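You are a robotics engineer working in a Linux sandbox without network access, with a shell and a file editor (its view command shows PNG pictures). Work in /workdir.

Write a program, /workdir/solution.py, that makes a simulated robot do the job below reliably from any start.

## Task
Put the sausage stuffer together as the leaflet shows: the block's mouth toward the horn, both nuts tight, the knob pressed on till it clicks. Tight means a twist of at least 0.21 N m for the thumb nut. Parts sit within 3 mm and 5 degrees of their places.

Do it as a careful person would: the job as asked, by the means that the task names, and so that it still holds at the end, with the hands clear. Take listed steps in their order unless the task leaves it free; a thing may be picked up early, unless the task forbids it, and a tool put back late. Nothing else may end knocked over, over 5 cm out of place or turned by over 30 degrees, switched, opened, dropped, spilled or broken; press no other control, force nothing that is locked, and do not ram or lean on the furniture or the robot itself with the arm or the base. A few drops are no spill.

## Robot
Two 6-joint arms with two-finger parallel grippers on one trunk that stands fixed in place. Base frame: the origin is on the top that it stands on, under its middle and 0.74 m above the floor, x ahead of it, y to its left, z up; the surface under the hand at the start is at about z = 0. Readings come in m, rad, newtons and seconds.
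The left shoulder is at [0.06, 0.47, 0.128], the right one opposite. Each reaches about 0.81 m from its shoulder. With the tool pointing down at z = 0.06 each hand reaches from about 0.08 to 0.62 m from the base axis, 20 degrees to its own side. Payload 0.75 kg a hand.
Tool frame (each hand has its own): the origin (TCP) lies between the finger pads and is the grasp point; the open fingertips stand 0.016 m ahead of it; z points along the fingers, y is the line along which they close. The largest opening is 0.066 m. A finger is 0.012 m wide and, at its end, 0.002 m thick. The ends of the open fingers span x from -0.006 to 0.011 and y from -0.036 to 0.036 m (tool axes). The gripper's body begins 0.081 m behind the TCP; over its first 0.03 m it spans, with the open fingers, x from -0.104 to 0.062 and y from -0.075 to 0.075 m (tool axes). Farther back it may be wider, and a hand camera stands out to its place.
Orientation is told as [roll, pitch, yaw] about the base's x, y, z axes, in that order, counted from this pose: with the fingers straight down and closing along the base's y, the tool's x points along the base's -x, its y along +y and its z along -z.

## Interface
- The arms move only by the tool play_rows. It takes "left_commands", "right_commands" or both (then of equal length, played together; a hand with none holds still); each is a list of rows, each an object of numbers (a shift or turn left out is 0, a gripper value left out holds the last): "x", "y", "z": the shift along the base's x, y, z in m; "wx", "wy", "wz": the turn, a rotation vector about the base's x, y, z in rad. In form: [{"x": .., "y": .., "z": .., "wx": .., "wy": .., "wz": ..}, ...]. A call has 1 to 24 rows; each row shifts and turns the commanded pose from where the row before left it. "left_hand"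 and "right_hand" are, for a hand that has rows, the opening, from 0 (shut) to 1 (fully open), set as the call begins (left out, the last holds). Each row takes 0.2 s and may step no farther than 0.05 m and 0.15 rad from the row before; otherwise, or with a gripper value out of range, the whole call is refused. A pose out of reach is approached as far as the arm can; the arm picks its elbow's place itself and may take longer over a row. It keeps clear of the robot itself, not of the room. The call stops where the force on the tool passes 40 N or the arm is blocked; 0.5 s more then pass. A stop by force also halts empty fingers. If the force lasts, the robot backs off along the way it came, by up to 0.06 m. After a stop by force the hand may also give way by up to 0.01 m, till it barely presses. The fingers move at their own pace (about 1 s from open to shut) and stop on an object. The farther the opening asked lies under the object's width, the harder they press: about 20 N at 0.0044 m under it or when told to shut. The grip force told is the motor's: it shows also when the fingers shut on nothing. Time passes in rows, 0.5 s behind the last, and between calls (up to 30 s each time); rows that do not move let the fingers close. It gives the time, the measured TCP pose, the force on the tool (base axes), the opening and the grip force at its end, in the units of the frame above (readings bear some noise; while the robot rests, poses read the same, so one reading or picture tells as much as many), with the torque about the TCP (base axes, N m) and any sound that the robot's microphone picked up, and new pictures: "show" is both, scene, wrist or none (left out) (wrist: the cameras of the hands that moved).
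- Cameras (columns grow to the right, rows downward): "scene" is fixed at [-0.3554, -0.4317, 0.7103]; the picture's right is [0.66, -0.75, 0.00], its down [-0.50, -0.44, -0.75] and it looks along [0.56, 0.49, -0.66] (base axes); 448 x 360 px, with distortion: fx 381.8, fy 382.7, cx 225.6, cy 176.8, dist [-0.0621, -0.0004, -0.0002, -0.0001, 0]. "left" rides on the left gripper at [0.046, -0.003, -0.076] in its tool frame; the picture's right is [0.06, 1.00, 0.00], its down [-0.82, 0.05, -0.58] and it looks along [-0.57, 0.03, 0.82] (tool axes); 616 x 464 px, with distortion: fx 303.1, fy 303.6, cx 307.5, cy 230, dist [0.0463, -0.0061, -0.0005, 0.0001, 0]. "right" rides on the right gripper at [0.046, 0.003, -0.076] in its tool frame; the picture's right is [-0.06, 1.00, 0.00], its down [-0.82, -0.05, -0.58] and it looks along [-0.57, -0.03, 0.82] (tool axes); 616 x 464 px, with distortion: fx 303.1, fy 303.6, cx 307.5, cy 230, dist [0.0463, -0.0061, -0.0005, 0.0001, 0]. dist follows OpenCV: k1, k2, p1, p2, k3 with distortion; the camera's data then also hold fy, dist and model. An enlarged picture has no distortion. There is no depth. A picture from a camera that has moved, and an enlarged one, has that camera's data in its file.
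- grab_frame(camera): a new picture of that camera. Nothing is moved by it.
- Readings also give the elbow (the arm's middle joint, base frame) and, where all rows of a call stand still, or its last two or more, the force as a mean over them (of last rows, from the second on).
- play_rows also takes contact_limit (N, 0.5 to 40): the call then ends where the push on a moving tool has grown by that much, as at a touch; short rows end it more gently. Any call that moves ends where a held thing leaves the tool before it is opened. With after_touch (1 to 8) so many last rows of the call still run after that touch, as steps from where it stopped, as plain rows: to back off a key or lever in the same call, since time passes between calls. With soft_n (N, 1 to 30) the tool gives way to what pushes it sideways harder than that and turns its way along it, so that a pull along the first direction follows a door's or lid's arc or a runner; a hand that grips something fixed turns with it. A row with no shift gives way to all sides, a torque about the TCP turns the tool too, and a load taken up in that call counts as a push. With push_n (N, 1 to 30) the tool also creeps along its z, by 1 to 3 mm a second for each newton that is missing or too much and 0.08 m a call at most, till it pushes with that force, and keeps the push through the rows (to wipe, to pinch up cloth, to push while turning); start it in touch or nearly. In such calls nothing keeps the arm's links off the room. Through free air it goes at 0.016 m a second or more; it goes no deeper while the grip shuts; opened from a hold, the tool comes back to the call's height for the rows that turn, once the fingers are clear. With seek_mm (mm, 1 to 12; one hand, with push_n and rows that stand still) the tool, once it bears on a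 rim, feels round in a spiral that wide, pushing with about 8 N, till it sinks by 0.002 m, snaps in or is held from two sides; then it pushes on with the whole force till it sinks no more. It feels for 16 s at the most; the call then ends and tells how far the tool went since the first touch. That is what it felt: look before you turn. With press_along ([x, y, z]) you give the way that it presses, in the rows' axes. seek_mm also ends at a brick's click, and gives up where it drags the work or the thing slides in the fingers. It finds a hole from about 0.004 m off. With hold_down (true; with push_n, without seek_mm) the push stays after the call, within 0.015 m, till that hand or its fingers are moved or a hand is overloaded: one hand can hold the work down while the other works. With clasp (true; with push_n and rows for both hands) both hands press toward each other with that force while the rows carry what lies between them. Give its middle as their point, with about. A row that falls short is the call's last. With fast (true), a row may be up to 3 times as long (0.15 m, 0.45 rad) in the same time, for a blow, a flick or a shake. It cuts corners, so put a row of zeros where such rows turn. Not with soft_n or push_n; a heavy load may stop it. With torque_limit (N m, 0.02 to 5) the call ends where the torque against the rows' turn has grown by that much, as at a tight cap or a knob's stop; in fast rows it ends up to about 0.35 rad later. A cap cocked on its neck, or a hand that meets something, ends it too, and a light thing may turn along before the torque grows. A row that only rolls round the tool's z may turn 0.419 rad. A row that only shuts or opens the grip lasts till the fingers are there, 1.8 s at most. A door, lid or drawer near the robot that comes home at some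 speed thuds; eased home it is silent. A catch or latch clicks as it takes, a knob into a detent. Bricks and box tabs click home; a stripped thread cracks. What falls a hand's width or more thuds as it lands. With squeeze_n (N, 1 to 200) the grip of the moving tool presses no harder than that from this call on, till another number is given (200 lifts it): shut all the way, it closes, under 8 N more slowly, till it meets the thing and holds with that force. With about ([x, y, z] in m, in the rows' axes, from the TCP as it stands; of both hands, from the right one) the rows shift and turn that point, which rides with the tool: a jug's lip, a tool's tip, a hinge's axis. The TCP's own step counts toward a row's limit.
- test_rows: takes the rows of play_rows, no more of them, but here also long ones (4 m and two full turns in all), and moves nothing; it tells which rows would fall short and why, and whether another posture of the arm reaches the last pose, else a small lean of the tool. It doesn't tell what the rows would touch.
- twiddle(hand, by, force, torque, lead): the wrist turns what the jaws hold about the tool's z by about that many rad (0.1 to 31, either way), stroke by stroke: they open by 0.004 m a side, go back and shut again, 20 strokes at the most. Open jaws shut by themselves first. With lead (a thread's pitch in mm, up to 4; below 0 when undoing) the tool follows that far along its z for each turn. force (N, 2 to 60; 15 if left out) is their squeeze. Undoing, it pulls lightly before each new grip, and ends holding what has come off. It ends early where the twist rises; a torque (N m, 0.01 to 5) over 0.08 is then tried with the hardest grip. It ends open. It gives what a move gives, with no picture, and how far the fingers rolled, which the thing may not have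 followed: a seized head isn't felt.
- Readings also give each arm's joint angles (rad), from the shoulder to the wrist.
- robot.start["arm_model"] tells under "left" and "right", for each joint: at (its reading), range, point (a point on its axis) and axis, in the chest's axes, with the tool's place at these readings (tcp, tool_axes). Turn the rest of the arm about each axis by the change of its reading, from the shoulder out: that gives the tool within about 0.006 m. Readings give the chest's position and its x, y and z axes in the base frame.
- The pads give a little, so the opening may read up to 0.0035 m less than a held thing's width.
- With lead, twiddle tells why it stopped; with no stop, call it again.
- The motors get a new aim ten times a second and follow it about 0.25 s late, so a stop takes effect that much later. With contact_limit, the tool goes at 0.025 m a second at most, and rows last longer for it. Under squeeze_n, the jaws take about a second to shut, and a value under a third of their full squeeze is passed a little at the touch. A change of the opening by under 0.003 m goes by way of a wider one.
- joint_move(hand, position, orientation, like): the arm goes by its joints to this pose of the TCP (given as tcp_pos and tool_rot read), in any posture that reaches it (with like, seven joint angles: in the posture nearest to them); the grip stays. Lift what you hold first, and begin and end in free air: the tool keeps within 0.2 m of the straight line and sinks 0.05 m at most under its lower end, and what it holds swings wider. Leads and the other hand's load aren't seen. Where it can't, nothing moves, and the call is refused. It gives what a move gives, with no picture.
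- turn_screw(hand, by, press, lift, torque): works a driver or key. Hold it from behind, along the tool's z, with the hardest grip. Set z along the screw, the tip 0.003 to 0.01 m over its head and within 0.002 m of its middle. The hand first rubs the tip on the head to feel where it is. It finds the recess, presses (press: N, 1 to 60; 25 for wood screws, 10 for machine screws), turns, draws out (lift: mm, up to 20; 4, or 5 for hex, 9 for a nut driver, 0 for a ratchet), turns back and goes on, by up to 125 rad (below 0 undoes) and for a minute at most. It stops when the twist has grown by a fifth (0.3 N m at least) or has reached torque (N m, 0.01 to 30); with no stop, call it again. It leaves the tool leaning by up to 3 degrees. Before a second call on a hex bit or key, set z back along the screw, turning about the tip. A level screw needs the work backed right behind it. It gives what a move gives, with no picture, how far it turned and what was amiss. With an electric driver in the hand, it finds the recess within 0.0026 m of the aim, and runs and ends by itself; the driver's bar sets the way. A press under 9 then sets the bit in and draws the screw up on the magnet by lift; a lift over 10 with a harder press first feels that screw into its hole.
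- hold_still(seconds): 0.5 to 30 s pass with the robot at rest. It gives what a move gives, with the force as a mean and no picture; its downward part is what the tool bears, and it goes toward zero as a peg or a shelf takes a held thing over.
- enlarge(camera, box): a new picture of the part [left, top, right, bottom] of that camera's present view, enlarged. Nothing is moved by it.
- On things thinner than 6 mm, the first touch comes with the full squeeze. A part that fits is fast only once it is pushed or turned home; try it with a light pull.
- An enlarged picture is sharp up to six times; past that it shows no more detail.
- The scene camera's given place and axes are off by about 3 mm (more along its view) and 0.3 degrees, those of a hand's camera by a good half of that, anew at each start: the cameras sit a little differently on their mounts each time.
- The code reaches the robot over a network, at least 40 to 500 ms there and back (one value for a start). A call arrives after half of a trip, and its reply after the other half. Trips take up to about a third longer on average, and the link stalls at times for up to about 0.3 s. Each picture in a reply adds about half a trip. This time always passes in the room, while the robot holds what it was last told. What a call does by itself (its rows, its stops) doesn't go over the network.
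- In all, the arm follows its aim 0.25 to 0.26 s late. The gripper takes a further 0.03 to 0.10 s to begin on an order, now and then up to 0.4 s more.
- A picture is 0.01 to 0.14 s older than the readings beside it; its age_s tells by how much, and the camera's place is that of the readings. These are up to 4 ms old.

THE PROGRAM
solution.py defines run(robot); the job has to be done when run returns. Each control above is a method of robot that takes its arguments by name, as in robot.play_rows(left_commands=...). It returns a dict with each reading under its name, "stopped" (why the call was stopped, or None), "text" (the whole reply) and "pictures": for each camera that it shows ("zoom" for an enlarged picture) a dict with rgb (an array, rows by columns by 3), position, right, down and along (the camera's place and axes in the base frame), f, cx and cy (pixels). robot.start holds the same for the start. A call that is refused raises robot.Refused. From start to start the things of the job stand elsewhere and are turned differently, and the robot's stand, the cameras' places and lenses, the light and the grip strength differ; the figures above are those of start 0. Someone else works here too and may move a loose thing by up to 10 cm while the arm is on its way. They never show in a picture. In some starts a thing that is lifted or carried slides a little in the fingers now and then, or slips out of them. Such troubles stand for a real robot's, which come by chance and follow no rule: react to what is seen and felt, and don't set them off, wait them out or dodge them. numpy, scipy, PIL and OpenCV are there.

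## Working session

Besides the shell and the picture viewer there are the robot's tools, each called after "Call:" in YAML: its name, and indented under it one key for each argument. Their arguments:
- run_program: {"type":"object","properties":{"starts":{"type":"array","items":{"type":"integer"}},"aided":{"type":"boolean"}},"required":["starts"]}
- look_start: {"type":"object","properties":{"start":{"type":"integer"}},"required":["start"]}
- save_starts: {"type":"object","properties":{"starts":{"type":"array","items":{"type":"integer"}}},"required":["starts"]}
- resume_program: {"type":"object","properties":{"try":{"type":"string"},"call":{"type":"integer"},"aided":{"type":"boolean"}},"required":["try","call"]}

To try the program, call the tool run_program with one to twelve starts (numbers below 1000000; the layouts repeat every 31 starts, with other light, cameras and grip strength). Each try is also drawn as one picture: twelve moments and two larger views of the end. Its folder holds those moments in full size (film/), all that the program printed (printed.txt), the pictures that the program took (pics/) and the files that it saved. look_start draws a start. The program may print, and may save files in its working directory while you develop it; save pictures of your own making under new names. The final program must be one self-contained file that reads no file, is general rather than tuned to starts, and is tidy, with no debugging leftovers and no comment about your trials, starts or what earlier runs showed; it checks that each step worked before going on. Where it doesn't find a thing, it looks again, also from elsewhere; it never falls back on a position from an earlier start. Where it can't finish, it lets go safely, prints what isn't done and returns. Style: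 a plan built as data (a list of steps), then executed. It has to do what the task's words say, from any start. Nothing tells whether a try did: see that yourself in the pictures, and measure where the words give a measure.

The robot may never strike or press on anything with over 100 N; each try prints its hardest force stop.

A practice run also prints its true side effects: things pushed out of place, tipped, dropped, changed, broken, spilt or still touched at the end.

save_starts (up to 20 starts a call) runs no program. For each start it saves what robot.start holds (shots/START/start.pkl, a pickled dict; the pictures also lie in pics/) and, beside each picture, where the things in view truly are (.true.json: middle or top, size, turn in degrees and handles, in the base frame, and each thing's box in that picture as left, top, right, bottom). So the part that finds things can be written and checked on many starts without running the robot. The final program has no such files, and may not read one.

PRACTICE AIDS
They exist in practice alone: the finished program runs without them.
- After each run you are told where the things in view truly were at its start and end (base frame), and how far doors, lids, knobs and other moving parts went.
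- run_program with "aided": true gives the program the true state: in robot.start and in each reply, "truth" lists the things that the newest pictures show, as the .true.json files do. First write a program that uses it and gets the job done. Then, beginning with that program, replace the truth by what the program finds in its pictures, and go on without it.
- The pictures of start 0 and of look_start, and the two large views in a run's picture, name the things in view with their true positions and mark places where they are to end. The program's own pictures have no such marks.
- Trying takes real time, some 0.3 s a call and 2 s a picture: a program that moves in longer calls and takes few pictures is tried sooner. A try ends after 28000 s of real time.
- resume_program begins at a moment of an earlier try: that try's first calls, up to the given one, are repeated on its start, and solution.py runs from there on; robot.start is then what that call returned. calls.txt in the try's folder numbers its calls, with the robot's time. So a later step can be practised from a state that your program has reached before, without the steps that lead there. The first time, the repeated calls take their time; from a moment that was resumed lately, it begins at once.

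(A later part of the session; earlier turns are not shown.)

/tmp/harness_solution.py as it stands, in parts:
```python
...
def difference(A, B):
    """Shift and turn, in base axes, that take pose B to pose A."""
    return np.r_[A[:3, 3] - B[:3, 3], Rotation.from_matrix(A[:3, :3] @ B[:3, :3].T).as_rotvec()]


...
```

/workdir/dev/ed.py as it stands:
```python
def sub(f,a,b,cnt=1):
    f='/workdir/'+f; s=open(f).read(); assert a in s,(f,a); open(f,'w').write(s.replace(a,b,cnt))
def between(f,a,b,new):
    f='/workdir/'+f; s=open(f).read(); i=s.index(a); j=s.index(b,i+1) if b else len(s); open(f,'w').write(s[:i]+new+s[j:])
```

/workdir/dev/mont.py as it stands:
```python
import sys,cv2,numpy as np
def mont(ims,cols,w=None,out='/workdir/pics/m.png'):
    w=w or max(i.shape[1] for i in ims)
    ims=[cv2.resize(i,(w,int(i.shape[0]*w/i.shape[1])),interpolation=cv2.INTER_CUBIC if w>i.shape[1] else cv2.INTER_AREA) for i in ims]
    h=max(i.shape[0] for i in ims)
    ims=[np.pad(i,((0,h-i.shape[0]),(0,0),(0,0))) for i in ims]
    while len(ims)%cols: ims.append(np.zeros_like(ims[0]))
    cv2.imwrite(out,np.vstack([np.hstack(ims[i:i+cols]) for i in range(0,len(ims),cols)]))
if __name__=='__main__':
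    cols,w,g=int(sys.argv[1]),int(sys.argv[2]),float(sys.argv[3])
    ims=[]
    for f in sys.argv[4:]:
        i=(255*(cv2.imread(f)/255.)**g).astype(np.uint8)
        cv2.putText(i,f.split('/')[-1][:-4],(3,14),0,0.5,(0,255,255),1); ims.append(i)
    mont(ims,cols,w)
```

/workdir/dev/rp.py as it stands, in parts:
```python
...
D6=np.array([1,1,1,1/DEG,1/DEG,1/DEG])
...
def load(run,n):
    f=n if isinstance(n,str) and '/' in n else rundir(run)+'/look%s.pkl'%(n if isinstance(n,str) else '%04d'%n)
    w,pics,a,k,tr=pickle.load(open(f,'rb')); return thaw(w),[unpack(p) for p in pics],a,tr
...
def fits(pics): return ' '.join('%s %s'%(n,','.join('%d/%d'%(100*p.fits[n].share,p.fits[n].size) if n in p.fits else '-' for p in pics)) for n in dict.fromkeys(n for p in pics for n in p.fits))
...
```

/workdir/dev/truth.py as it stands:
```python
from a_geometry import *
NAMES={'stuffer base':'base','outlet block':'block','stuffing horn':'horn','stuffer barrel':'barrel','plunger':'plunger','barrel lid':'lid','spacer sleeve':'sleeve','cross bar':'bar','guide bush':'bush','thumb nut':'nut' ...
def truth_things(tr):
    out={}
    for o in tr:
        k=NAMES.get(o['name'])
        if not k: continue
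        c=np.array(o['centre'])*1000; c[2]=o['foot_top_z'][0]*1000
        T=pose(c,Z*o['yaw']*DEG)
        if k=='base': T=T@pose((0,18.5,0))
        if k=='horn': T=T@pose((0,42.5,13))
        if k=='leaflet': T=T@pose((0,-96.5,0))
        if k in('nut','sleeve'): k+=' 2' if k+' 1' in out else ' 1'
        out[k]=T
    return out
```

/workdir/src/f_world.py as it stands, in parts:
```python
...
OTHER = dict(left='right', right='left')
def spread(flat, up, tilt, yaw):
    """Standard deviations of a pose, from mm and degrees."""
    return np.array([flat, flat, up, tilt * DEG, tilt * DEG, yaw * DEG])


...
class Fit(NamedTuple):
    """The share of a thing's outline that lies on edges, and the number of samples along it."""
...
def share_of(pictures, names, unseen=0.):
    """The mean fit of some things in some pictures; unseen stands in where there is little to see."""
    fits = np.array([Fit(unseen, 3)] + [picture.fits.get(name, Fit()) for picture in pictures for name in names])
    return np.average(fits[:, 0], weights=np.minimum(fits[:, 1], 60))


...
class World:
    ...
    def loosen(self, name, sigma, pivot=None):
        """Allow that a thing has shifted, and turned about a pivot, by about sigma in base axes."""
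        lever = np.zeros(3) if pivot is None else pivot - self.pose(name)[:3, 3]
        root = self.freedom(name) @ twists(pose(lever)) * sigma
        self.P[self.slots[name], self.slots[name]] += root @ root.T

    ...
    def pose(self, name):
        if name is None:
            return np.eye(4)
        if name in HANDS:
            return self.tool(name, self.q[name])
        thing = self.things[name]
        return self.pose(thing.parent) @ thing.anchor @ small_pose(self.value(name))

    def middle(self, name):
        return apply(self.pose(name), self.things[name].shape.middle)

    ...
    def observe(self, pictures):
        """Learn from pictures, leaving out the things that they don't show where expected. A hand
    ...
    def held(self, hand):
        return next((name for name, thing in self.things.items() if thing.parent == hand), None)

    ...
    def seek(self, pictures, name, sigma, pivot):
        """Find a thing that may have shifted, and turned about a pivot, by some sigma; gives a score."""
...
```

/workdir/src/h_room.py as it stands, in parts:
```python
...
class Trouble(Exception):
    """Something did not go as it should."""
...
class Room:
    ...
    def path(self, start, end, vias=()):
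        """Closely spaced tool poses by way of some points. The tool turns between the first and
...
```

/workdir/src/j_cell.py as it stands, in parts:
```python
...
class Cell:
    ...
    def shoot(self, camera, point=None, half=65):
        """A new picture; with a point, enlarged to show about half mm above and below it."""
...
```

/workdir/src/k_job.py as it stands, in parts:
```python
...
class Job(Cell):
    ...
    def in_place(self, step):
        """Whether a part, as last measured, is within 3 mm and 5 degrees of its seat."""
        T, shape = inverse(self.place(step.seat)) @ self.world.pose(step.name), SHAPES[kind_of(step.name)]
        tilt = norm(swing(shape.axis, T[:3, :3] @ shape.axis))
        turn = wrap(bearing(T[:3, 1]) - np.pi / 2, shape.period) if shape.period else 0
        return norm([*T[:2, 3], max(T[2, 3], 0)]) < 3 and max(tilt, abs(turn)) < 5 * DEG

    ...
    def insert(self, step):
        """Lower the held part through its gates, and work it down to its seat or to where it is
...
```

```bash
cd /workdir && grep -E "^ +look|^STEP|placed" runs/040_start639/printed.txt | awk '/STEP 5/,0' | grep -E "lid|STEP|placed" | cut -c1-290 | sed -n '10,70p'; cat dev/rp.py
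```

```text
    look 241 lrs base 92/103,90/160,77/100 barrel 85/53,83/82,59/73 plunger 86/66,99/77,87/27 horn 84/17,54/21,- lid 73/141,89/212,79/159
  placed lid [1.7 0.7 143.4]
STEP 6 fit sleeve 1
    look 242 s base 66/77 block 42/3 barrel 80/23 plunger 66/4 horn 54/17 lid 70/26
    look 244 l base 76/211 block 82/1 barrel 64/81 plunger 70/36 lid 84/48
    look 253 s base 74/267 block 34/11 barrel 77/71 plunger 85/40 horn 60/53 lid 79/84
    look 258 rls base 85/168,85/84,84/148 barrel 82/40,-,52/63 plunger 85/23,90/98,88/56 horn 73/36,-,- sleeve 1 75/65,95/90,72/82[-0.7 0.0 -0.0 -0.2 0.6 0.0] lid 99/15,77/114,83/124
    look 278 rls base 82/154,77/104,77/161 block -,-,94/22[0.6 0.5 0.0 -0.0 0.0 0.0] barrel 84/25,81/67,65/143 plunger 92/73,84/58,- horn 86/30,-,90/44 sleeve 1 70/47,92/103,84/80[0.1 -0.7 0.7 -0.7 0.1 0.0] lid 76/88,81/126,94/69
  placed sleeve 1 [64.5 -0.0 108.8]
STEP 7 fit sleeve 2
    look 279 s base 71/61 block 46/3 barrel 77/24 horn 55/17 sleeve 1 74/13 lid 73/13
    look 289 s base 83/54 barrel 76/23 plunger 86/40 sleeve 1 66/14 lid 78/78
    look 295 rls base 79/78,45/81,94/66 barrel 92/32,27/18,- plunger -,89/98,93/68 sleeve 2 84/63,85/102,89/76[0.2 -0.4 0.1 -0.5 -0.0 -0.0] lid 99/0,85/116,99/2
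    look 313 rls base 86/116,77/120,83/70 barrel 89/47,77/112,61/41 plunger 96/29,88/47,88/80 sleeve 1 -,-,57/31 sleeve 2 89/45,87/103,99/47 lid 99/20,85/116,77/164
  placed sleeve 2 [-64.4 0.2 109.2]
STEP 8 fit bar
    look 314 s base 73/67 block 54/3 barrel 81/24 plunger 66/13 horn 56/17 sleeve 1 76/13 sleeve 2 75/7 lid 68/27
    look 326 s base 73/137 block 42/6 barrel 74/71 plunger 88/40 horn 61/53 sleeve 1 86/40 sleeve 2 99/24 lid 77/83
    look 331 rls base 97/9,71/61,84/28 plunger -,90/84,94/33 sleeve 2 -,-,99/45 bar 92/172,98/281,96/171 lid -,-,59/41
    look 349 rls base 91/26,81/69,76/30 barrel 84/9,55/106,75/41 plunger 95/62,83/55,93/66 horn 89/25,-,- sleeve 1 -,99/71,99/10 sleeve 2 -,91/68,99/6 bar 96/148,97/305,89/167 lid 91/71,98/37,95/60
  placed bar [-0.8 -0.8 169.8]
STEP 9 fit bush
    look 350 s base 68/60 block 50/3 barrel 84/22 plunger 61/11 horn 53/17 sleeve 1 93/8 sleeve 2 82/1 bar 63/28 lid 73/10
    look 360 s base 78/186 block 33/11 barrel 71/67 plunger 95/33 horn 61/53 sleeve 1 99/24 sleeve 2 99/3 bar 81/102 lid 90/30
    look 365 rls base 99/12,75/48,60/19 plunger 99/29,91/80,90/62 sleeve 2 -,-,99/6 bar 97/93,97/133,90/98 bush 80/114,78/83,72/96 lid 99/58,-,98/9
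    look 384 rls base 87/30,82/60,71/24 barrel 57/9,76/90,83/29 plunger 85/45,46/62,76/52 horn 90/23,-,- sleeve 1 -,99/71,99/1 sleeve 2 -,87/60,99/6 bar 96/117,98/258,91/145 bush 85/64,82/93,86/70 lid 36/73,12/38,33/60
    look 388 s base 79/182 block 34/11 barrel 71/67 plunger 16/26 horn 63/53 sleeve 1 99/24 sleeve 2 99/3 bar 78/83 bush 85/29 lid 27/30
  placed bush [-2.2 -0.8 171.0]
STEP 10 fit nut 1
    look 389 s base 70/61 block 58/3 barrel 82/22 plunger 26/9 horn 51/17 sleeve 1 94/8 sleeve 2 73/1 bar 70/27 bush 85/10 lid 38/10
    look 391 l base 57/113 block 95/1 barrel 77/88 plunger 12/23 sleeve 1 98/23 sleeve 2 86/26 bar 90/97 bush 84/29 lid 10/12
    look 400 s base 74/184 block 38/11 barrel 74/67 plunger 16/26 horn 62/53 sleeve 1 99/24 sleeve 2 99/3 bar 79/83 bush 87/29 lid 26/30
    look 405 rls base 95/112,87/25,71/25 barrel 62/7,-,71/55 plunger 86/40,42/62,0/5 horn 83/34,-,- sleeve 1 87/0,99/25,99/23 sleeve 2 -,-,99/6 bar 84/99,98/151,89/126 bush 75/44,68/91,95/16 nut 1 94/72,64/43,91/53 lid 43/12,25/23,18/46
    look 416 rls base 90/116,99/4,81/11 barrel 61/19,88/2,62/66 plunger 97/35,94/62,88/22 horn 78/34,-,- sleeve 1 -,99/47,99/40 sleeve 2 -,-,99/6 bar 85/118,94/146,84/120 bush 75/45,72/93,88/43 nut 1 88/83,76/110,85/84 lid 40/39,21/29,34/36
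  placed nut 1 [64.1 -0.1 189.4]
STEP 11 tighten nut 1
    look 417 s base 80/165 block 38/11 barrel 71/65 plunger 86/12 horn 62/53 sleeve 1 99/24 sleeve 2 99/3 bar 81/64 bush 82/23 nut 1 73/45 lid 13/20
    look 421 rls base 87/46,99/4,67/11 barrel -,96/3,59/63 plunger -,95/62,88/20 horn 73/25,-,- sleeve 1 -,99/47,99/40 sleeve 2 -,-,99/5 bar 87/78,94/145,84/114 bush 79/19,72/94,82/38 nut 1 89/85,76/110,84/84 lid 90/37,41/28,90/29[-0.1 1.4 -0.0 -0.0 0.0 0.0]
    look 425 rls base 94/40,-,77/11 barrel -,98/5,60/62 plunger -,95/62,- horn 84/21,-,- sleeve 1 -,99/47,99/40 bar 93/84,90/141,91/66 bush 68/24,70/94,70/30 nut 1 93/102,99/32,85/84 lid 98/38,89/28,97/24
    look 434 rls base 97/40,-,84/11 barrel -,92/11,59/72 plunger -,96/62,- horn 86/20,-,- sleeve 1 -,99/49,99/41 bar 94/85,91/139,91/65 bush 69/25,68/95,79/31 nut 1 91/103,97/31,80/85 lid 98/37,91/29,99/24
    look 443 rls base 96/40,-,88/12 barrel -,94/17,65/80 plunger -,93/62,- horn 86/20,-,- sleeve 1 -,99/49,99/43 bar 99/85,93/128,89/62 bush 77/25,71/98,74/27 nut 1 90/103,94/29,77/84 lid 98/37,92/28,99/23
    look 454 rls base 97/36,-,94/12 barrel -,95/18,66/80 plunger -,93/62,- horn 88/19,-,- sleeve 1 -,99/52,99/44 bar 99/84,92/126,91/61 bush 71/26,69/99,88/28 nut 1 86/103,93/26,78/85 lid 99/36,92/28,99/26
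    look 463 rls base 98/35,-,95/13 barrel -,95/19,67/82 plunger -,93/62,- horn 88/19,-,- sleeve 1 -,99/53,99/45 bar 98/83,93/125,90/61 bush 76/26,73/100,84/27 nut 1 89/103,93/30,77/84 lid 99/36,91/28,99/29
    look 474 rls base 97/34,-,95/14 barrel -,95/20,67/83 plunger -,95/62,- horn 89/18,-,- sleeve 1 -,99/53,99/46 bar 98/81,93/121,90/60 bush 73/24,74/100,76/23 nut 1 85/103,92/29,75/85 lid 99/34,92/28,99/34
    look 485 rls base 98/35,-,96/14 barrel -,95/20,68/83 plunger -,98/62,- horn 89/19,-,- sleeve 1 -,99/55,99/46 bar 99/84,93/121,90/60 bush 72/29,71/98,71/22 nut 1 85/103,97/29,78/84 lid 99/37,92/28,99/33
    look 493 s base 76/174 block 31/11 barrel 71/71 plunger 99/2 horn 58/53 sleeve 1 99/24 sleeve 2 99/2 bar 78/63 bush 81/25 nut 1 49/28 lid 86/16
    look 498 rls base 97/43,-,96/14 barrel -,95/21,67/83 plunger -,99/62,87/15 horn 82/22,-,- sleeve 1 -,99/57,99/46 sleeve 2 -,-,99/4 bar 99/81,96/121,87/113 bush 54/29,74/100,79/37 nut 1 87/86,86/85,77/84[0.0 -0.0 -0.8 -0.1 0.0 -0.0] lid 93/39,92/28,91/43
    look 502 rls base 97/35,-,90/18 barrel -,94/18,66/85 plunger -,99/62,- horn 86/18,-,- sleeve 1 -,99/57,99/46 bar 99/84,94/120,91/60 bush 75/28,68/99,49/20 nut 1 86/103,99/29,79/84 lid 99/37,92/28,99/33
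    look 520 s base 78/165 block 36/11 barrel 71/71 plunger 99/2 horn 59/53 sleeve 1 99/24 sleeve 2 99/2 bar 73/61 bush 87/29 nut 1 66/44 lid 90/23
    look 523 rls base 89/41,-,90/19 barrel 82/21,94/17,66/84 plunger 87/29,98/62,91/9 horn 91/15,-,- sleeve 1 -,99/57,99/46 sleeve 2 -,-,99/4 bar 72/84,96/120,84/113 bush 75/50,79/104,86/57 nut 1 92/85,88/96,80/85 lid 97/27,92/29,92/43
  placed nut 1 [64.2 0.0 181.9]
STEP 12 fit nut 2
    look 524 s base 73/55 block 53/3 barrel 73/23 plunger 1/1 horn 52/17 sleeve 1 94/8 sleeve 2 78/0 bar 80/20 bush 74/10 nut 1 63/15 lid 78/7
    look 534 s base 76/139 block 33/11 barrel 66/53 plunger 95/26 horn 60/53 sleeve 1 97/18 sleeve 2 99/2 bar 78/71 bush 87/40 nut 1 54/44 lid 91/23
    look 539 rls base 99/11,80/25,62/20 barrel -,0/3,- plunger -,93/61,96/51 sleeve 2 -,93/24,99/4 bar 97/71,96/160,89/55 bush -,77/98,90/64 nut 2 93/68,71/39,79/50[0.6 -0.0 -0.2 0.1 -0.7 -0.0] lid -,97/28,-
    look 553 rls base -,99/4,98/1 barrel -,99/16,-[0.4 0.7 0.0 0.0 -0.0 -0.0] plunger 86/17,96/61,95/51 sleeve 2 -,87/48,99/5 bar 97/57,95/148,81/60 bush -,81/99,85/82 nut 1 -,-,99/8 nut 2 90/79,73/99,91/73 lid -,98/16,98/21
  placed nut 2 [-64.2 0.1 189.5]
STEP 13 tighten nut 2
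    look 556 r base 79/57 block 71/4 barrel 85/40 plunger 90/23 horn 60/11 sleeve 1 95/29 sleeve 2 99/7 bar 76/62 bush 87/30 nut 1 77/43 nut 2 82/31 lid 46/11
    look 557 s base 80/165 block 33/11 barrel 72/64 plunger 94/26 horn 63/53 sleeve 1 99/24 sleeve 2 98/2 bar 80/65 bush 87/41 nut 1 60/44 nut 2 81/26 lid 91/23
    look 561 lrs base 92/42,97/6,99/1 plunger -,97/63,92/51 horn 78/20,-,- sleeve 2 -,99/25,99/4 bar 78/77,96/109,86/59 bush 89/32,70/96,83/77 nut 1 -,88/34,99/8 nut 2 86/85,75/108,88/69 lid 61/40,76/27,99/21
import sys,os; sys.path[:0]=['/workdir/src','/workdir/dev']
os.environ['OMP_NUM_THREADS']=os.environ['OPENBLAS_NUM_THREADS']='1'
import glob,pickle,json,time,copy
exec('from %s import *'%os.path.basename(sorted(glob.glob('/workdir/src/*.py'))[-1])[:-3])
from truth import truth_things
np.set_printoptions(linewidth=200,suppress=True,formatter={'float':lambda v:'%.1f'%v})
D6=np.array([1,1,1,1/DEG,1/DEG,1/DEG])
def blank(cls,d):
    o=cls.__new__(cls); o.__dict__.update(d); return o
def thaw(world):
    w=blank(World,dict(world)); w.chains={h:blank(Chain,c) for h,c in w.chains.items()}
    w.things={n:blank(Thing,dict(t,shape=SHAPES[t['kind']])) for n,t in w.things.items()}; return w
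def unpack(d):
    p=blank(Picture,d); p.rgb=cv2.imdecode(p.png,1).astype(np.float32); p.fields={}; p.fits={}; return p
def rundir(run): return sorted(glob.glob(f'/workdir/runs/{run}*'))[0]
def load(run,n):
    f=n if isinstance(n,str) and '/' in n else rundir(run)+'/look%s.pkl'%(n if isinstance(n,str) else '%04d'%n)
    w,pics,a,k,tr=pickle.load(open(f,'rb')); return thaw(w),[unpack(p) for p in pics],a,tr
def start_truth(s): return truth_things(json.load(open(f'/workdir/shots/{s}/pics/000_scene.true.json'))['things'])
def overlay(w,pic,gamma=.75,z=1):
    im=(255*(pic.rgb[:,:,::-1]/255)**gamma).astype(np.uint8).copy(); h=pic.camera
    im=cv2.resize(im,None,fx=z,fy=z,interpolation=cv2.INTER_CUBIC)
    seen=w.outline(pic,w.bodies()+w.fingers('left')+w.fingers('right'),w.screens(h)+w.bodies())
    for u in seen.pixel: cv2.circle(im,tuple(np.round(((u+.5)*z-.5)*16).astype(int)),10,(0,255,0),-1,cv2.LINE_AA,4)
    return im
def show(ims,cols=2,width=616):
    ims=[cv2.resize(i,(width,int(width*.753))) for i in ims]
    while len(ims)%cols: ims.append(0*ims[0])
    cv2.imwrite('/workdir/pics/m.png',np.vstack([np.hstack(ims[i:i+cols]) for i in range(0,len(ims),cols)]))
def fits(pics): return ' '.join('%s %s'%(n,','.join('%d/%d'%(100*p.fits[n].share,p.fits[n].size) if n in p.fits else '-' for p in pics)) for n in dict.fromkeys(n for p in pics for n in p.fits))
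def homes_of(run):
    w=thaw(pickle.load(open(rundir(run)+'/cp00.pkl','rb'))[3]); return {n:T for n,_,T in w.bodies()}
```

```bash
cd /workdir && rm -f pics/m.png && python3 dev/mont.py 3 620 1 runs/040_start639/ov0384{r,l,s}.jpg
```

```text
(no output)
```

View /workdir/pics/m.png

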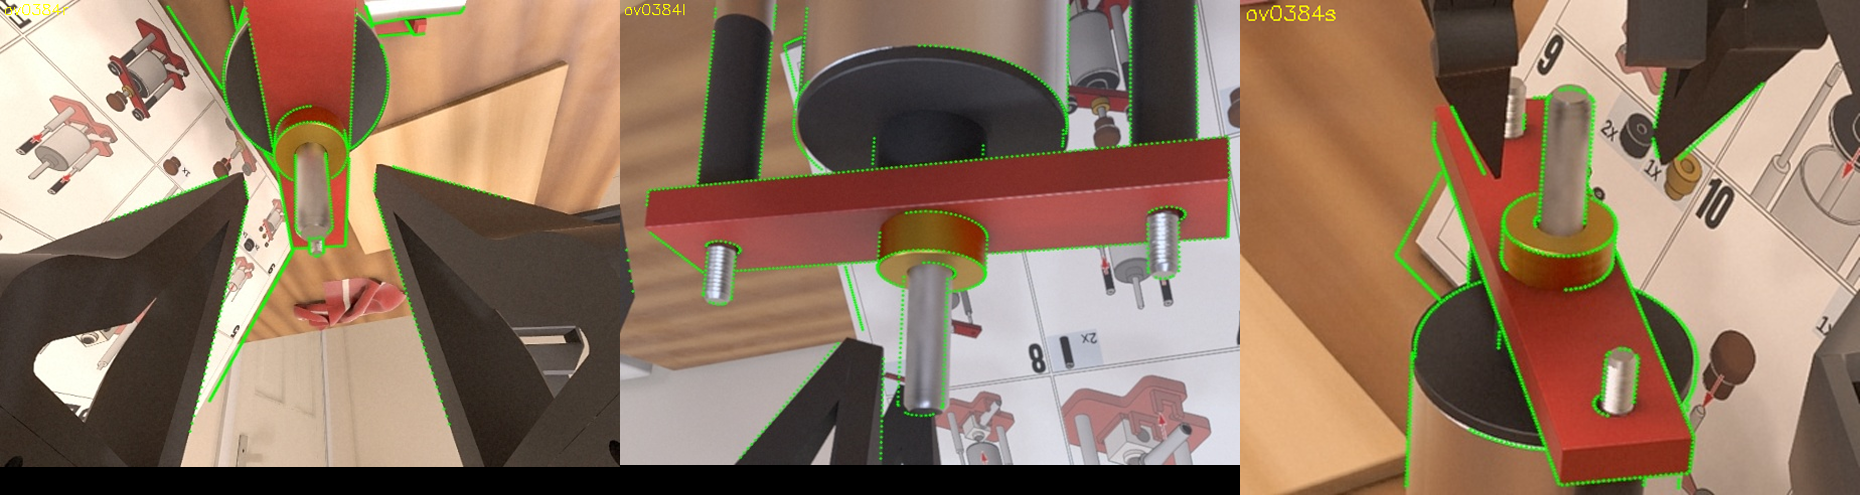

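```bash
cd /workdir/dev && cat > /tmp/t1.py <<'EOF'
import sys; sys.path.insert(0,'/workdir/dev')
from rp import *
for run,ns,name in (('040_start639',(384,405,416),'lid'),('039_start405',(180,196,201,221,224,263),'barrel')):
    for n in ns:
        w,pics,a,tr=load(run,n); w.observe(pics); T=w.pose(name); s0=share_of(pics,[name])
        sc=w.seek(pics,name,spread(1,.3,.5,.5),w.middle(name)); d=difference(w.pose(name),T)*D6
        w.observe(pics); print(run,n,'%.2f'%s0,'score %.2f'%sc,d,'after %.2f'%share_of(pics,[name]),difference(w.pose(name),T)*D6)
EOF
python3 /tmp/t1.py
```

```text
040_start639 384 0.29 score 0.94 [-0.1 1.5 0.0 -0.0 0.1 0.0] after 0.92 [-0.2 1.7 -0.1 0.1 -0.0 -0.0]
040_start639 405 0.23 score 0.95 [-0.2 1.6 -0.0 0.0 0.2 -0.0] after 0.90 [-0.3 1.9 -0.1 0.1 0.2 0.0]
040_start639 416 0.32 score 0.95 [-0.1 1.5 -0.0 -0.0 0.0 0.0] after 0.91 [-0.1 1.7 -0.1 0.2 -0.0 -0.0]
039_start405 180 0.26 score 0.35 [1.4 -1.1 0.1 -0.3 0.0 -0.0] after 0.31 [1.4 -1.1 -0.0 -0.1 -0.3 0.0]
039_start405 196 0.15 score 0.05 [0.0 0.0 0.0 0.0 0.0 0.0] after 0.15 [0.0 0.0 -0.0 0.0 -0.0 0.0]
039_start405 201 0.15 score 0.05 [0.0 0.0 0.0 0.0 0.0 0.0] after 0.15 [0.0 0.0 -0.0 0.0 -0.0 0.0]
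039_start405 221 0.16 score 0.06 [0.0 0.0 0.0 0.0 0.0 0.0] after 0.16 [-0.0 -0.0 0.0 -0.0 0.0 -0.0]
039_start405 224 0.16 score 0.07 [0.0 0.0 0.0 0.0 0.0 0.0] after 0.15 [0.0 -0.0 0.0 -0.0 -0.0 -0.0]
039_start405 263 0.23 score 0.32 [-1.1 -1.1 0.1 -0.2 -0.3 0.0] after 0.30 [-1.0 -1.3 0.1 -0.3 -0.3 -0.0]
```

```bash
cd /workdir/dev && cat > /tmp/e3.py <<'EOF'
import sys; sys.path.insert(0,'/workdir/dev')
from ed import *
between('src/k_job.py','''    def inspect(self, hand, name, point, sigma, wide=True):''','''    def in_place(self, step):''','''    def is_gone(self, pictures, name):
        """Whether a part that should show well in some pictures is neither where it was nor close by."""
        if sum(picture.fits.get(name, Fit()).size for picture in pictures) < 150 or share_of(pictures, [name]) > .3:
            return False
        return self.world.seek(pictures, name, spread(1, .3, .5, .5), self.world.middle(name)) < .5

    def inspect(self, hand, name, point, sigma, wide=True):
        """Measure a part, and what is around a point, with all three cameras; gives how well it fits."""
        world = self.world
        pictures = [self.shoot(hand), self.shoot(OTHER[hand], point), self.shoot('scene', point)]
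        stuffer = ['base'] + [other for other, thing in world.things.items() if thing.parent == 'base']
        before, others = world.state, [other for other in stuffer if other != name]
        for other in stuffer:
            world.loosen(other, spread(.3, .02, .5 if other == 'plunger' else .02, .1))
        if wide:
            world.seek(pictures, name, sigma, world.pose(hand)[:3, 3] if world.held(hand) else world.middle(name))
        else:
            world.loosen(name, sigma)
        world.observe(pictures)
        share, around = share_of(pictures, [name]), share_of(pictures, others, unseen=1)
        gone = ['stuffer'] if around < .4 else [other for other in others if self.is_gone(pictures, other)]
        if gone or share < .4:
            world.state = before
        if gone:
            raise Trouble(f'the {gone[0]} is no longer where it was')
        return share

''')
EOF
python3 /tmp/e3.py; cd /workdir; awk 'length>120{print FILENAME": "FNR}' src/*.py; cat src/b_shape.py src/d_picture.py src/e_chain.py src/g_search.py
```

```text
from a_geometry import *
# ---------------------------------------------------------------------------------------------
# Shapes: sampled edges for matching, convex bodies for hiding and clearance
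# ---------------------------------------------------------------------------------------------

AXIS = (0, 0)
ANY, RED, DARK, WHITE, LIGHT = range(5)

# Mix of log r, g, b that is higher on a material than on what lies around it.
TONES = np.array([[0, 0, 0], [1, -1, 0], [-.9, 0, .2], [-.5, 0, 1], [.7, 0, 0]])


def spaced(start, end, spacing):
    return np.linspace(start, end, int(abs(end - start) / spacing) + 2)


def circle(radius, z, count=8):
    return [(radius * np.cos(a), radius * np.sin(a), z) for a in np.arange(count) * 2 * np.pi / count]


class Cylinder:
    """Upright cylinder; with a bore it is a tube."""

    def __init__(self, at, radius, low, high, bore=0.):
        self.at, self.radius, self.low, self.high, self.bore = np.array(at), radius, low, high, bore

    def crossed(self, eye, rays, slack):
        """Which of the segments from eye to eye + ray pass deeper than slack through the body."""
        rise = np.where(np.abs(rays[:, 2]) < 1e-6, 1e-6, rays[:, 2])
        ends = np.array([(z - eye[2]) / rise for z in (self.low + slack, self.high - slack)])
        offset, flat = eye[:2] - self.at, rays[:, :2]
        length = dot(flat, flat) + 1e-9
        middle = -(flat @ offset) / length
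        miss = offset @ offset - middle ** 2 * length
        outer = np.sqrt(np.maximum((self.radius - slack) ** 2 - miss, 0) / length)
        first = np.maximum(np.maximum(ends.min(0), middle - outer), 0)
        last = np.minimum(np.minimum(ends.max(0), middle + outer), 1)
        if not self.bore:
            return first < last
        inner = np.sqrt(np.maximum((self.bore + slack) ** 2 - miss, 0) / length)
        return (first < last) & ((first < middle - inner) | (last > middle + inner))

    def distance(self, points):
        r = np.linalg.norm(points[:, :2] - self.at, axis=1)
        side = np.maximum(r - self.radius, self.bore - r) if self.bore else r - self.radius
        end = np.maximum(self.low - points[:, 2], points[:, 2] - self.high)
        return np.where((side > 0) & (end > 0), np.hypot(side, end), np.maximum(side, end))

    def surface(self, spacing):
        rings = [(self.radius, z) for z in spaced(self.low, self.high, spacing)]
        rings += [(r, z) for r in spaced(self.bore, self.radius, spacing)[:-1] for z in (self.low, self.high)]
        return np.vstack([circle(r, z, int(2 * np.pi * r / spacing) + 3) for r, z in rings]) + [*self.at, 0]


class Hull:
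    """Convex hull of some corner points."""

    def __init__(self, corners):
        self.corners = np.array(corners, float)
        planes = np.unique(ConvexHull(self.corners).equations.round(5), axis=0)
        self.normals, self.offsets = planes[:, :3], planes[:, 3]

    def crossed(self, eye, rays, slack):
        slope = rays @ self.normals.T + 1e-9
        cut = -(self.normals @ eye + self.offsets + np.reshape(slack, (-1, 1))) / slope
        first = np.where(slope < 0, cut, 0).max(1)
        last = np.where(slope > 0, cut, 1).min(1)
        return np.maximum(first, 0) < np.minimum(last, 1)

    def distance(self, points):
        return (self.normals @ points.T + self.offsets[:, None]).max(0)

    def surface(self, spacing):
        points, inner = [], []
        for face in self.corners[ConvexHull(self.corners).simplices]:
            count = int(norm(face - np.roll(face, 1, 0)).max() / spacing) + 1
            mix = np.array([(a, b, count - a - b) for a in range(count + 1) for b in range(count + 1 - a)])
            points.append(mix @ face / count)
            inner.append(np.count_nonzero(mix, axis=1))
        points = np.vstack(points)[np.argsort(np.concatenate(inner))]
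        return points[np.unique(points // (.8 * spacing), axis=0, return_index=True)[1]]


def box(x, y, z):
    return Hull([(a, b, c) for a in x for b in y for c in z])


class Shape:
    """A rigid body. Each edge sample has a point, a tangent, the normals of its two faces, a
    rounding radius, its length, a tone, and whether it also shows when both faces are seen."""
    SPACING = 1.37

    def __init__(self, period=0., grain=7):
        """The shape looks the same after a turn by period about z; with 0 it is round."""
        self.samples, self.pins = np.zeros((0, 16)), np.zeros((0, 4))
        self.bodies, self.grain = [], grain
        self.period, self.spindle = period, None if period else Z

    @property
    def axis(self):
        return Z if self.spindle is None else self.spindle

    def middle(self):
        return (self.samples[:, :3].min(0) + self.samples[:, :3].max(0)) / 2

    def skin(self):
        return np.vstack([body.surface(self.grain) for body in self.bodies])

    def edge(self, points, tangent, first, second, length, tone, rounding=0., crease=False):
        rows = np.zeros((len(points), 16))
        for i, column in enumerate((points, tangent, first, second)):
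            rows[:, 3 * i:3 * i + 3] = column
        rows[:, 12], rows[:, 13], rows[:, 14], rows[:, 15] = rounding, length, tone, crease
        self.samples = np.vstack([self.samples, rows])

    def fractions(self, length):
        count = int(length / self.SPACING) + 1
        return (np.arange(count) + .5) / count, length / count

    def line(self, start, end, first, second, tone, **how):
        start, span = np.array(start, float), np.subtract(end, start)
        along, length = self.fractions(np.linalg.norm(span))
        self.edge(start + along[:, None] * span, unit(span), first, second, length, tone, **how)

    def ring(self, at, radius, z, first, second, tone, arc=(0, 2 * np.pi), **how):
        """A level circle or arc; the faces' normals are given as (outward, upward)."""
        outside = radius + how.get('rounding', 0)
        along, length = self.fractions(outside * abs(arc[1] - arc[0]))
        angle = arc[0] + along * (arc[1] - arc[0])
        out = np.c_[np.cos(angle), np.sin(angle), 0 * angle]
        normals = [unit(n[0] * out + n[1] * Z) for n in (first, second)]
        self.edge(np.r_[at, z] + radius * out, np.cross(Z, out), *normals, length, tone, **how)

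    def flanks(self, at, start, end, tone):
        """The two outlines of an upright cylinder or slim cone between two (radius, z)."""
        along, length = self.fractions(end[1] - start[1])
        radius, z = (np.array(start) + along[:, None] * np.subtract(end, start)).T
        for way in (Z, -Z):
            self.edge(np.r_[at, 0] + z[:, None] * Z, way, 0, 0, length, tone, rounding=radius)

    def drum(self, radius, low, high, tone, bore=0., foot=True, crease=False):
        """A cylinder or tube around the z axis."""
        self.flanks(AXIS, (radius, low), (radius, high), tone)
        self.ring(AXIS, radius, high, (0, 1), (1, 0), tone, crease=crease)
        if foot:
            self.ring(AXIS, radius, low, (0, -1), (1, 0), tone, crease=crease)
        self.bodies.append(Cylinder(AXIS, radius, low, high, bore))

    def pin(self, radius, low, high, bevel, at=AXIS):
        """A steel rod with a bevelled tip. Being thin, it is also kept as a row of balls."""
        self.pins = np.vstack([self.pins, [(*at, z, radius) for z in spaced(low, high - radius, 15)]])
        self.flanks(at, (radius, low), (radius, high - bevel), ANY)
        self.ring(at, radius, high - bevel, (1, 1), (1, 0), ANY)
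        self.ring(at, radius - bevel, high, (0, 1), (1, 1), ANY)
        self.bodies.append(Cylinder(at, radius, low, high - bevel))

    def hole(self, radius, z, tone=LIGHT, at=AXIS, up=1):
        self.ring(at, radius, z, (0, up), (-1, 0), tone, crease=True)

    def brick(self, x, y, z, tone, rounding=0.):
        """An axis-parallel box between the given bounds."""
        bounds = np.array([x, y, z], float) + [rounding, -rounding]
        for i, j, k in ((0, 1, 2), (1, 0, 2), (2, 0, 1)):
            for a, b in ((0, 0), (0, 1), (1, 0), (1, 1)):
                ends = np.zeros((2, 3))
                ends[:, i], ends[:, j], ends[:, k] = bounds[i], bounds[j, a], bounds[k, b]
                self.line(*ends, (2 * a - 1) * np.eye(3)[j], (2 * b - 1) * np.eye(3)[k], tone, rounding=rounding)
        self.bodies.append(box(x, y, z))

    def include(self, other, T):
        """Take over the edges of another shape, placed at T."""
        rows = other.samples.copy()
        rows[:, :12] = (rows[:, :12].reshape(-1, 3) @ T[:3, :3].T).reshape(-1, 12)
        rows[:, :3] += T[:3, 3]
        self.samples = np.vstack([self.samples, rows])

    def outline(self, eye):
        """Index, point, outward direction and tone of the samples that face an eye point."""
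        rows = self.samples
        core, tangent, first, second = (rows[:, i:i + 3] for i in (0, 3, 6, 9))
        rounding = rows[:, 12]
        sight = eye - core
        sight -= dot(sight, tangent)[:, None] * tangent
        facing = (dot(first, sight) > rounding).astype(int) + (dot(second, sight) > rounding)
        ratio = (rounding / (np.linalg.norm(sight, axis=1) + 1e-9))[:, None]
        smooth = ~first.any(1)
        side = np.cross(tangent, unit(sight))
        side[dot(side, first + second) < 0] *= -1
        outward = side * np.sqrt(np.maximum(1 - ratio ** 2, 0)) + unit(sight) * ratio
        shown = (smooth & (ratio[:, 0] < .8)) | (facing == 1) | ((facing == 2) & (rows[:, 15] > 0))
        index = np.flatnonzero(shown)
        tone = np.where((facing == 2) & (rows[:, 14] != LIGHT), ANY, rows[:, 14]).astype(int)
        inward = (facing == 2) & (dot(outward, second - dot(second, first)[:, None] * first) < 0)
        outward[inward] *= -1
        return index, (core + rounding[:, None] * outward)[index], outward[index], tone[index]

    def hides(self, eye, points, slack):
        hidden = np.zeros(len(points), bool)
        for body in self.bodies:
            hidden |= body.crossed(eye, points - eye, slack)
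        return hidden

    def distance(self, points):
        return np.min([body.distance(points) for body in self.bodies], axis=0)
from b_shape import *
# ---------------------------------------------------------------------------------------------
# Pictures
# ---------------------------------------------------------------------------------------------


class Picture:
    """A camera picture with its lens model and the measurements made in it."""

    def __init__(self, camera, data):
        self.camera = camera
        self.rgb = data['rgb'].astype(np.float32)
        self.size = np.array(self.rgb.shape[1::-1])
        self.focal = np.array([data['f'], data.get('fy', data['f'])])
        self.centre = np.array([data['cx'], data['cy']])
        self.bend = np.array(data.get('dist', [0, 0]))[:2]
        axes = np.array([data['right'], data['down'], data['along']]).T
        self.told = pose(1000 * np.array(data['position']), Rotation.from_matrix(axes).as_rotvec())
        self.floor = .2 * float(np.percentile(self.rgb[::4, ::4], 75))
        self.fields, self.fits = {}, {}

    def project(self, points):
        """Pixels of points given in the camera's frame."""
        flat = points[..., :2] / np.maximum(points[..., 2:], 5)
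        square = np.minimum(dot(flat, flat), 3)[..., None]
        return self.centre + self.focal * flat * (1 + square * (self.bend[0] + square * self.bend[1]))

    def inside(self, pixels, margin=3):
        return np.all((pixels > margin) & (pixels < self.size - 1 - margin), axis=-1)

    def colours(self, pixels):
        return cv2.remap(self.rgb, pixels.astype(np.float32), None, cv2.INTER_LINEAR,
                         borderMode=cv2.BORDER_REPLICATE)

    def slope(self):
        log = np.log(cv2.GaussianBlur(self.rgb, (0, 0), 1.) + self.floor)
        return (cv2.Sobel(log, -1, 1, 0) + 1j * cv2.Sobel(log, -1, 0, 1)) / 8

    def field(self, tone, blur):
        """Blurred edge directions as complex numbers; for ANY with doubled angle."""
        if tone not in self.fields:
            if tone == ANY:
                field = dot(self.slope, self.slope) / (dot(self.slope, self.slope.conj()) + .04 ** 2)
            else:
                slope = -self.slope @ TONES[tone]
                field = slope * np.abs(slope) / (np.abs(slope) ** 2 + .025 ** 2)
            self.fields[tone] = np.dstack([field.real, field.imag]).astype(np.float32)
        if (tone, blur) not in self.fields:
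            parts = cv2.GaussianBlur(self.fields[tone], (0, 0), blur) * np.float32(np.hypot(1, blur / 2))
            self.fields[tone, blur] = parts.view(np.complex64)[..., 0]
        return self.fields[tone, blur]

    def agreement(self, pixels, normals, tones, blur):
        """How well the picture's edges agree with outline samples (last axis), about -1 to 1."""
        col, row = np.moveaxis(np.clip(pixels + .5, 0, self.size - 1).astype(int), -1, 0)
        way = normals[..., 0] - 1j * normals[..., 1]
        score = np.zeros(col.shape, np.float32)
        for tone in np.unique(tones):
            own = tones == tone
            seen = self.field(tone, blur)[row[..., own], col[..., own]]
            score[..., own] = (seen * way[..., own] ** (2 if tone == ANY else 1)).real
        return np.minimum(score, 1) * self.inside(pixels)

    def edges(self, pixels, normals, tones, reach, count=4):
        """Offsets and strengths of the best edges within reach along each sample's normal."""
        half = int(np.ceil(reach.max())) + 3
        steps = np.arange(-half, half + 1)
        line = pixels[:, None] + steps[:, None] * normals[:, None]
        across = (normals[:, ::-1] * [1, -1])[:, None]
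        profile = np.mean([self.colours(line + s * across) for s in (-1.5, -.5, .5, 1.5)], axis=0)
        slope = -gaussian_filter1d(profile, .9, axis=1, order=1)
        level = gaussian_filter1d(profile, 1.5, axis=1) + self.floor
        mix = TONES[tones][:, None] / level

        def response(shift):
            """Edge response next to each place, judged by the colours at that place."""
            near = np.roll(slope, -shift, axis=1)
            plain = np.linalg.norm(near / level, axis=2) * .6
            return np.where(tones[:, None] == ANY, plain, np.maximum(dot(near, mix), .15 * plain))

        before, here, after = response(-1), response(0), response(1)
        peak = (here > before) & (here >= after) & (np.abs(steps) <= reach[:, None] + .5)
        strength = np.where(peak, here ** 2 / (here ** 2 + .035 ** 2), 0)
        offset = steps + np.clip(.5 * (after - before) / (2 * here - before - after + 1e-9), -1, 1)
        rank = strength * np.exp(-.5 * (steps / reach[:, None]) ** 2)
        best = np.argsort(-rank, axis=1)[:, :count]
        return np.take_along_axis(offset, best, 1), np.take_along_axis(strength, best, 1)
from a_geometry import *
# ---------------------------------------------------------------------------------------------
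# Arm kinematics
# ---------------------------------------------------------------------------------------------

DOWN = np.diag([-1., 1, -1, 1])
JOINTS = [0, 1, 3, 4, 5, 6]


def read_pose(reading, hand):
    turn = Rotation.from_euler('xyz', reading[hand + '_tool_rot']).as_rotvec()
    return pose(1000 * np.array(reading[hand + '_tcp_pos']), turn) @ DOWN


class Chain:
    """The six joints of one arm. With all of them at zero it points straight up."""

    def __init__(self, start, hand):
        model = start['arm_model'][hand]
        chest = 1000 * np.array(start['chest position'])
        angles = np.array(model['at'])[JOINTS]
        _, self.shoulder, elbow, _, wrist, _ = 1000 * np.array(model['point'])[JOINTS] + chest
        self.limits = np.array(model['range'])[JOINTS]
        self.side = np.sign(model['axis'][0][2])
        self.axes = [self.side * Z, Y, Y, self.side * Z, Y, self.side * Z]
        upper = (elbow - self.shoulder) @ (turned(self.axes[0], angles[0]) @ turned(Y, angles[1]))[:3, :3]
        self.crank = np.arctan2(upper[0], upper[2])
        self.upper, self.fore = norm(upper), norm(wrist - elbow)
        self.hand = norm(1000 * np.array(model['tcp']) + chest - wrist)
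        self.offsets = [self.shoulder, 0 * Z, upper * [1, 0, 1], 0 * Z, self.fore * Z, 0 * Z]

    def links(self, q):
        """Tool pose, and each joint's point and axis, at the joint angles q."""
        T, points, axes = np.eye(4), [], []
        for offset, axis, angle in zip(self.offsets, self.axes, np.moveaxis(q, -1, 0)):
            T = T @ pose(offset, np.multiply.outer(angle, axis))
            points.append(T[..., :3, 3])
            axes.append(T[..., :3, :3] @ axis)
        return T @ pose(self.hand * Z), np.stack(points, -2), np.stack(axes, -2)

    def forward(self, q):
        return self.links(q)[0]

    def twists(self, q):
        """The base-frame twist (a column) of each joint."""
        _, points, axes = self.links(q)
        return np.hstack([np.cross(points, axes), axes]).T

    def solve(self, T):
        """Joint angles for the tool pose T with the elbow up; out of reach the arm is straight."""
        wrist = T[..., :3, 3] - self.hand * T[..., :3, 2] - self.shoulder
        waist = bearing(wrist)
        bend = np.arccos(np.clip((dot(wrist, wrist) - self.upper ** 2 - self.fore ** 2)
                                 / (2 * self.upper * self.fore), -1, 1))
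        rise = (np.arctan2(norm(wrist[..., :2]), wrist[..., 2])
                - np.arctan2(self.fore * np.sin(bend), self.upper + self.fore * np.cos(bend)))
        R = turned(Y, -rise - bend) @ turned(Z, -waist) @ T
        return np.stack([self.side * waist, rise - self.crank, bend + self.crank,
                         self.side * bearing(R[..., :, 2]), np.arccos(np.clip(R[..., 2, 2], -1, 1)),
                         self.side * np.arctan2(R[..., 2, 1], -R[..., 2, 0])], -1)

    def margin(self, q):
        """How far, in rad, the joints stay from their ends and from a straight elbow or wrist."""
        low = np.maximum(self.limits[:, 0], [-np.pi, -np.pi, self.crank + .25, -np.pi, .25, -np.pi])
        return np.minimum(q - low, self.limits[:, 1] - q).min(-1)
from f_world import *
# ---------------------------------------------------------------------------------------------
# Finding things whose place is unknown
# ---------------------------------------------------------------------------------------------


class Look(NamedTuple):
    """For a kind of thing: the height of its frame as laid out, its paint, points on top that show
    the paint, and in degrees its tips about x after a fall and the range of its headings."""
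    height: float
    paint: str
    spots: list
    falls: tuple = (0, 90)
    headings: tuple = (0, 360)


LOOKS = dict(
    base=Look(0, 'red', [(x, y, 16) for x in (-75, -40, 40, 75) for y in (-28, 42)] + [(0, -55, 16), (0, -70, 16)]),
    block=Look(BOARD, 'white', [(x, y, 34) for x in (-18, 0, 18) for y in (-18, 18)]),
    horn=Look(27, 'steel', [(x, y, 7) for x in (-4, 4) for y in (-3, -22, -42, -62, -82)], (4, -90)),
    barrel=Look(BOARD, 'steel', circle(22, 99)),
    plunger=Look(BOARD, 'white', circle(26, 20), (0, 100)),
    lid=Look(BOARD, 'black', circle(30, 10) + circle(11, 25, 4), (0, 180)),
    sleeve=Look(BOARD, 'black', circle(6.5, 60, 4) + [(0, 0, z) for z in (10, 25, 40)]),
    bar=Look(18, 'red', [(x, y, 12) for x in (-72, -45, -20, 20, 45, 72) for y in (-10, 10)]),
    bush=Look(BOARD, 'brass', circle(11, 22), (0, 65, 90, 180)),
    nut=Look(BOARD, 'black', circle(11, 18), (0, 25, 90)),
    knob=Look(BOARD, 'brown', circle(15, 37) + [(0, 0, 41)], (0, 80, 180)),
    leaflet=Look(0, 'white', [(x, .5 * s, .866 * s) for x in (-203, 203) for s in (20, 150, 280)]
                 + [(x, 3, 5) for x in (-100, 0, 100)], headings=(-130, -50)))


def lowest(shape, T):
    return apply(T, shape.skin)[..., 2].min(-1)


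def rests(kind, fallen):
    """The poses in which a kind of thing may rest over the origin, but for a turn about z."""
    tipped = [turned(X, angle * DEG) for angle in LOOKS[kind].falls]
    if fallen:
        return [lifted(T, PLATE / 2 - lowest(SHAPES[kind], T)) for T in tipped]
    return [pose(LOOKS[kind].height * Z)]


def flipped(shape, T, turn=np.pi * X):
    return T @ pose(shape.middle, turn) @ pose(-shape.middle)


def equivalents(kind, T):
    """Some poses that describe the very same thing as T."""
    if kind == 'horn':
        return T @ turned(Y, np.array([0, 20, -20]) * DEG)
    return [T, flipped(SHAPES[kind], T)] if kind == 'sleeve' and T[2, 2] < .9 else [T]


def lookalikes(kind, T, fallen):
    """The poses that give about the same outline as T."""
    if kind == 'block':
        turns = Rotation.create_group('O' if fallen else 'C4').as_rotvec()
    elif kind == 'horn':
        turns = [0 * Z, np.pi * Z]
    else:
        turns = [0 * X, np.pi * X][:1 + (fallen and kind not in ('sleeve', 'bar', 'plunger'))]
    return flipped(SHAPES[kind], T, turns)


def paint_map(picture, paint):
    """How much each pixel looks like a paint, 0 to 1, judged against the wood around it."""
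    log = np.log(cv2.GaussianBlur(picture.rgb, (0, 0), 1.2) + 4)
    bright, red, yellow = log[..., 0], log[..., 0] - log[..., 1], log[..., 1] - log[..., 2]
    lit = bright > np.median(bright) - .2
    sure = lit & (yellow > np.percentile(yellow[lit], 60))
    bright, red, yellow = (a - np.median(a[sure]) for a in (bright, red, yellow))
    wood = np.float32((bright > -.5) & (np.abs(red - .7 * yellow) < .17) & (np.abs(red + yellow) < .45))
    around = functools.partial(cv2.blur, ksize=(91, 91))
    bright, red, yellow = (a - around(a * wood) / (around(wood) + .02) for a in (bright, red, yellow))
    margins = dict(red=[(red - .7 * yellow - .2) / .1],
                   white=[(-red - yellow - .2) / .1, (bright + .35) / .1],
                   steel=[(-red - yellow - .15) / .1],
                   black=[(-bright - .3) / .15, (-red - yellow - .05) / .1],
                   brass=[(yellow - .1) / .1],
                   brown=[(-bright - .05) / .1, (red + .12) / .06, (.5 - red + yellow) / .1])[paint]
    return np.clip(.5 + .5 * np.min(margins, axis=0), 0, 1)


def mouth_sign(world, picture, T):
    """For a block at pose T: 1 if a picture shows its dark mouth, -1 if a plain side there, else 0."""
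    C = world.camera(picture.camera)
    points = apply(T, [(x, -23, 18) for x in (-16, -4, 0, 4, 16)])
    pixels = picture.project(apply(inverse(C), points))
    facing = T[:3, 1] @ unit(points[2] - C[:3, 3])
    hidden = any(shape.hides(apply(inverse(U), C[:3, 3]), apply(inverse(U), points), -1).any()
                 for name, shape, U in world.screens(picture.camera) + world.bodies() if name != 'block')
    if hidden or facing < .04 or not picture.inside(pixels).all():
        return 0
    shade = picture.colours(pixels[None])[0].sum(1)
    ratio = shade[1:-1].max() / shade[[0, -1]].min()
    return int(ratio < .6) - int(ratio > .8 and facing > .18)


def free_view(world, picture):
    """Which pixels neither the robot nor a known part hides."""
    C, step = world.camera(picture.camera), 4
    col, row = np.meshgrid(*(np.arange(step / 2, size, step) for size in picture.size))
    flat = (np.c_[col.ravel(), row.ravel()] - picture.centre) / picture.focal
    flat /= 1 + picture.bend[0] * dot(flat, flat)[:, None]
    far = apply(C, 1500 * np.c_[flat, np.ones(len(flat))])
    hidden = np.zeros(len(far), bool)
    for _, shape, T in world.screens(picture.camera) + world.bodies(set(world.things) - {'base', 'leaflet'}):
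        hidden |= shape.hides(apply(inverse(T), C[:3, 3]), apply(inverse(T), far), -1.5)
    return cv2.resize(hidden.reshape(col.shape).astype(np.uint8), tuple(picture.size)) == 0


def candidates(world, picture, kind, rest, centre, extent, count=5):
    """The best-matching poses of a kind of thing resting within extent of centre, with scores."""
    shape, (_, paint, spots, _, (first, last)) = SHAPES[kind], LOOKS[kind]
    turning = shape.period if abs(rest[2, 2]) > .99 else 2 * np.pi
    if rest[2, 2] < .9:
        spots = spots + .4 * (shape.skin.mean(0) - spots)
    C = world.camera(picture.camera)
    to_camera, free, painted = inverse(C), free_view(world, picture), paint_map(picture, paint)
    middle = apply(rest, shape.samples[:, :3]).mean(0) * [1, 1, 0]
    rest = pose(-middle) @ rest
    radius = np.linalg.norm(apply(rest, shape.samples[:, :3])[:, :2], axis=1).max()
    pixel_size = np.linalg.norm(C[:3, 3] - [*centre[:2], 40]) / picture.focal[0]

    def at(place):
        return pose((place[0], place[1], 0), place[2] * Z) @ rest

    def lookup(image, pixels):
        col, row = np.moveaxis(np.clip(pixels + .5, 0, picture.size - 1).astype(int), -1, 0)
        return image[row, col] * picture.inside(pixels)

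    def share(points, shifts):
        pixels = picture.project(apply(to_camera, points + shifts[:, None]))
        shown = lookup(free, pixels)
        return (lookup(painted, pixels) * shown).sum(1) / np.maximum(shown.sum(1), .7 * len(points))

    def colour(place, shifts):
        around = np.add(circle(radius + 12, BOARD, 12), [*place[:2], 0])
        return share(apply(at(place), spots), shifts) * (1 - .8 * share(around, shifts) ** 2)

    def scores(place, shifts, blur, samples):
        body = [(kind, shape, at(place))]
        seen = world.outline(picture, body, body, clip=False).thinned(samples)
        pixels = picture.project(apply(to_camera, seen.point + shifts[:, None]))
        shown = lookup(free, pixels)
        edges = (picture.agreement(pixels, seen.normal, seen.tone, blur) * shown).sum(1)
        edges /= np.maximum(shown.sum(1), .7 * shown.shape[1])
        return (.2 + .8 * edges) * (.2 + .8 * colour(place, shifts))

    def grid(step, half):
        x, y = np.meshgrid(*[np.arange(-half, half + 1) * step] * 2)
        return np.c_[x.ravel(), y.ravel(), np.zeros(x.size)]

    def distinct(scored):
        picked = []
        for score, place in sorted(scored, key=lambda item: -item[0]):
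            if len(picked) < count and all(norm((place - other)[:2]) > 3 * step
                                           or abs(wrap(place[2] - other[2], turning or 1)) > .6
                                           for _, other in picked):
                picked.append((score, place))
        return picked

    blur = float(np.clip(round(radius / pixel_size / 12), 2, 8))
    step = 1.3 * blur * pixel_size
    turn_step = 1.5 * step / radius
    tile, found = grid(step, 10), []
    for yaw in np.arange(first * DEG, min(last * DEG, turning or 1e-9), turn_step):
        for corner in grid(21 * step, int(extent / (21 * step) + .5)):
            place = np.r_[centre[:2], yaw] + corner
            shifts = tile[colour(place, tile) > .45]
            if len(shifts):
                score = scores(place, shifts, blur, 60)
                found += [(score[i], place + shifts[i]) for i in np.argsort(-score)[:12]]
    results = []
    for _, place in distinct(found):
        for fine, sharp in ((.5, blur), (.25, max(1., blur / 2)), (.12, max(1., blur / 4))):
            shifts = grid(fine * step, 3)
            turns = np.arange(-2, 3) * fine * turn_step if turning else [0]
            score = np.array([scores(place + turn * Z, shifts, sharp, 150) for turn in turns])
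            i, j = np.unravel_index(score.argmax(), score.shape)
            place = place + turns[i] * Z + shifts[j]
        results.append((float(score.max()), place))
    return [(score, at(place)) for score, place in distinct(results)]
```

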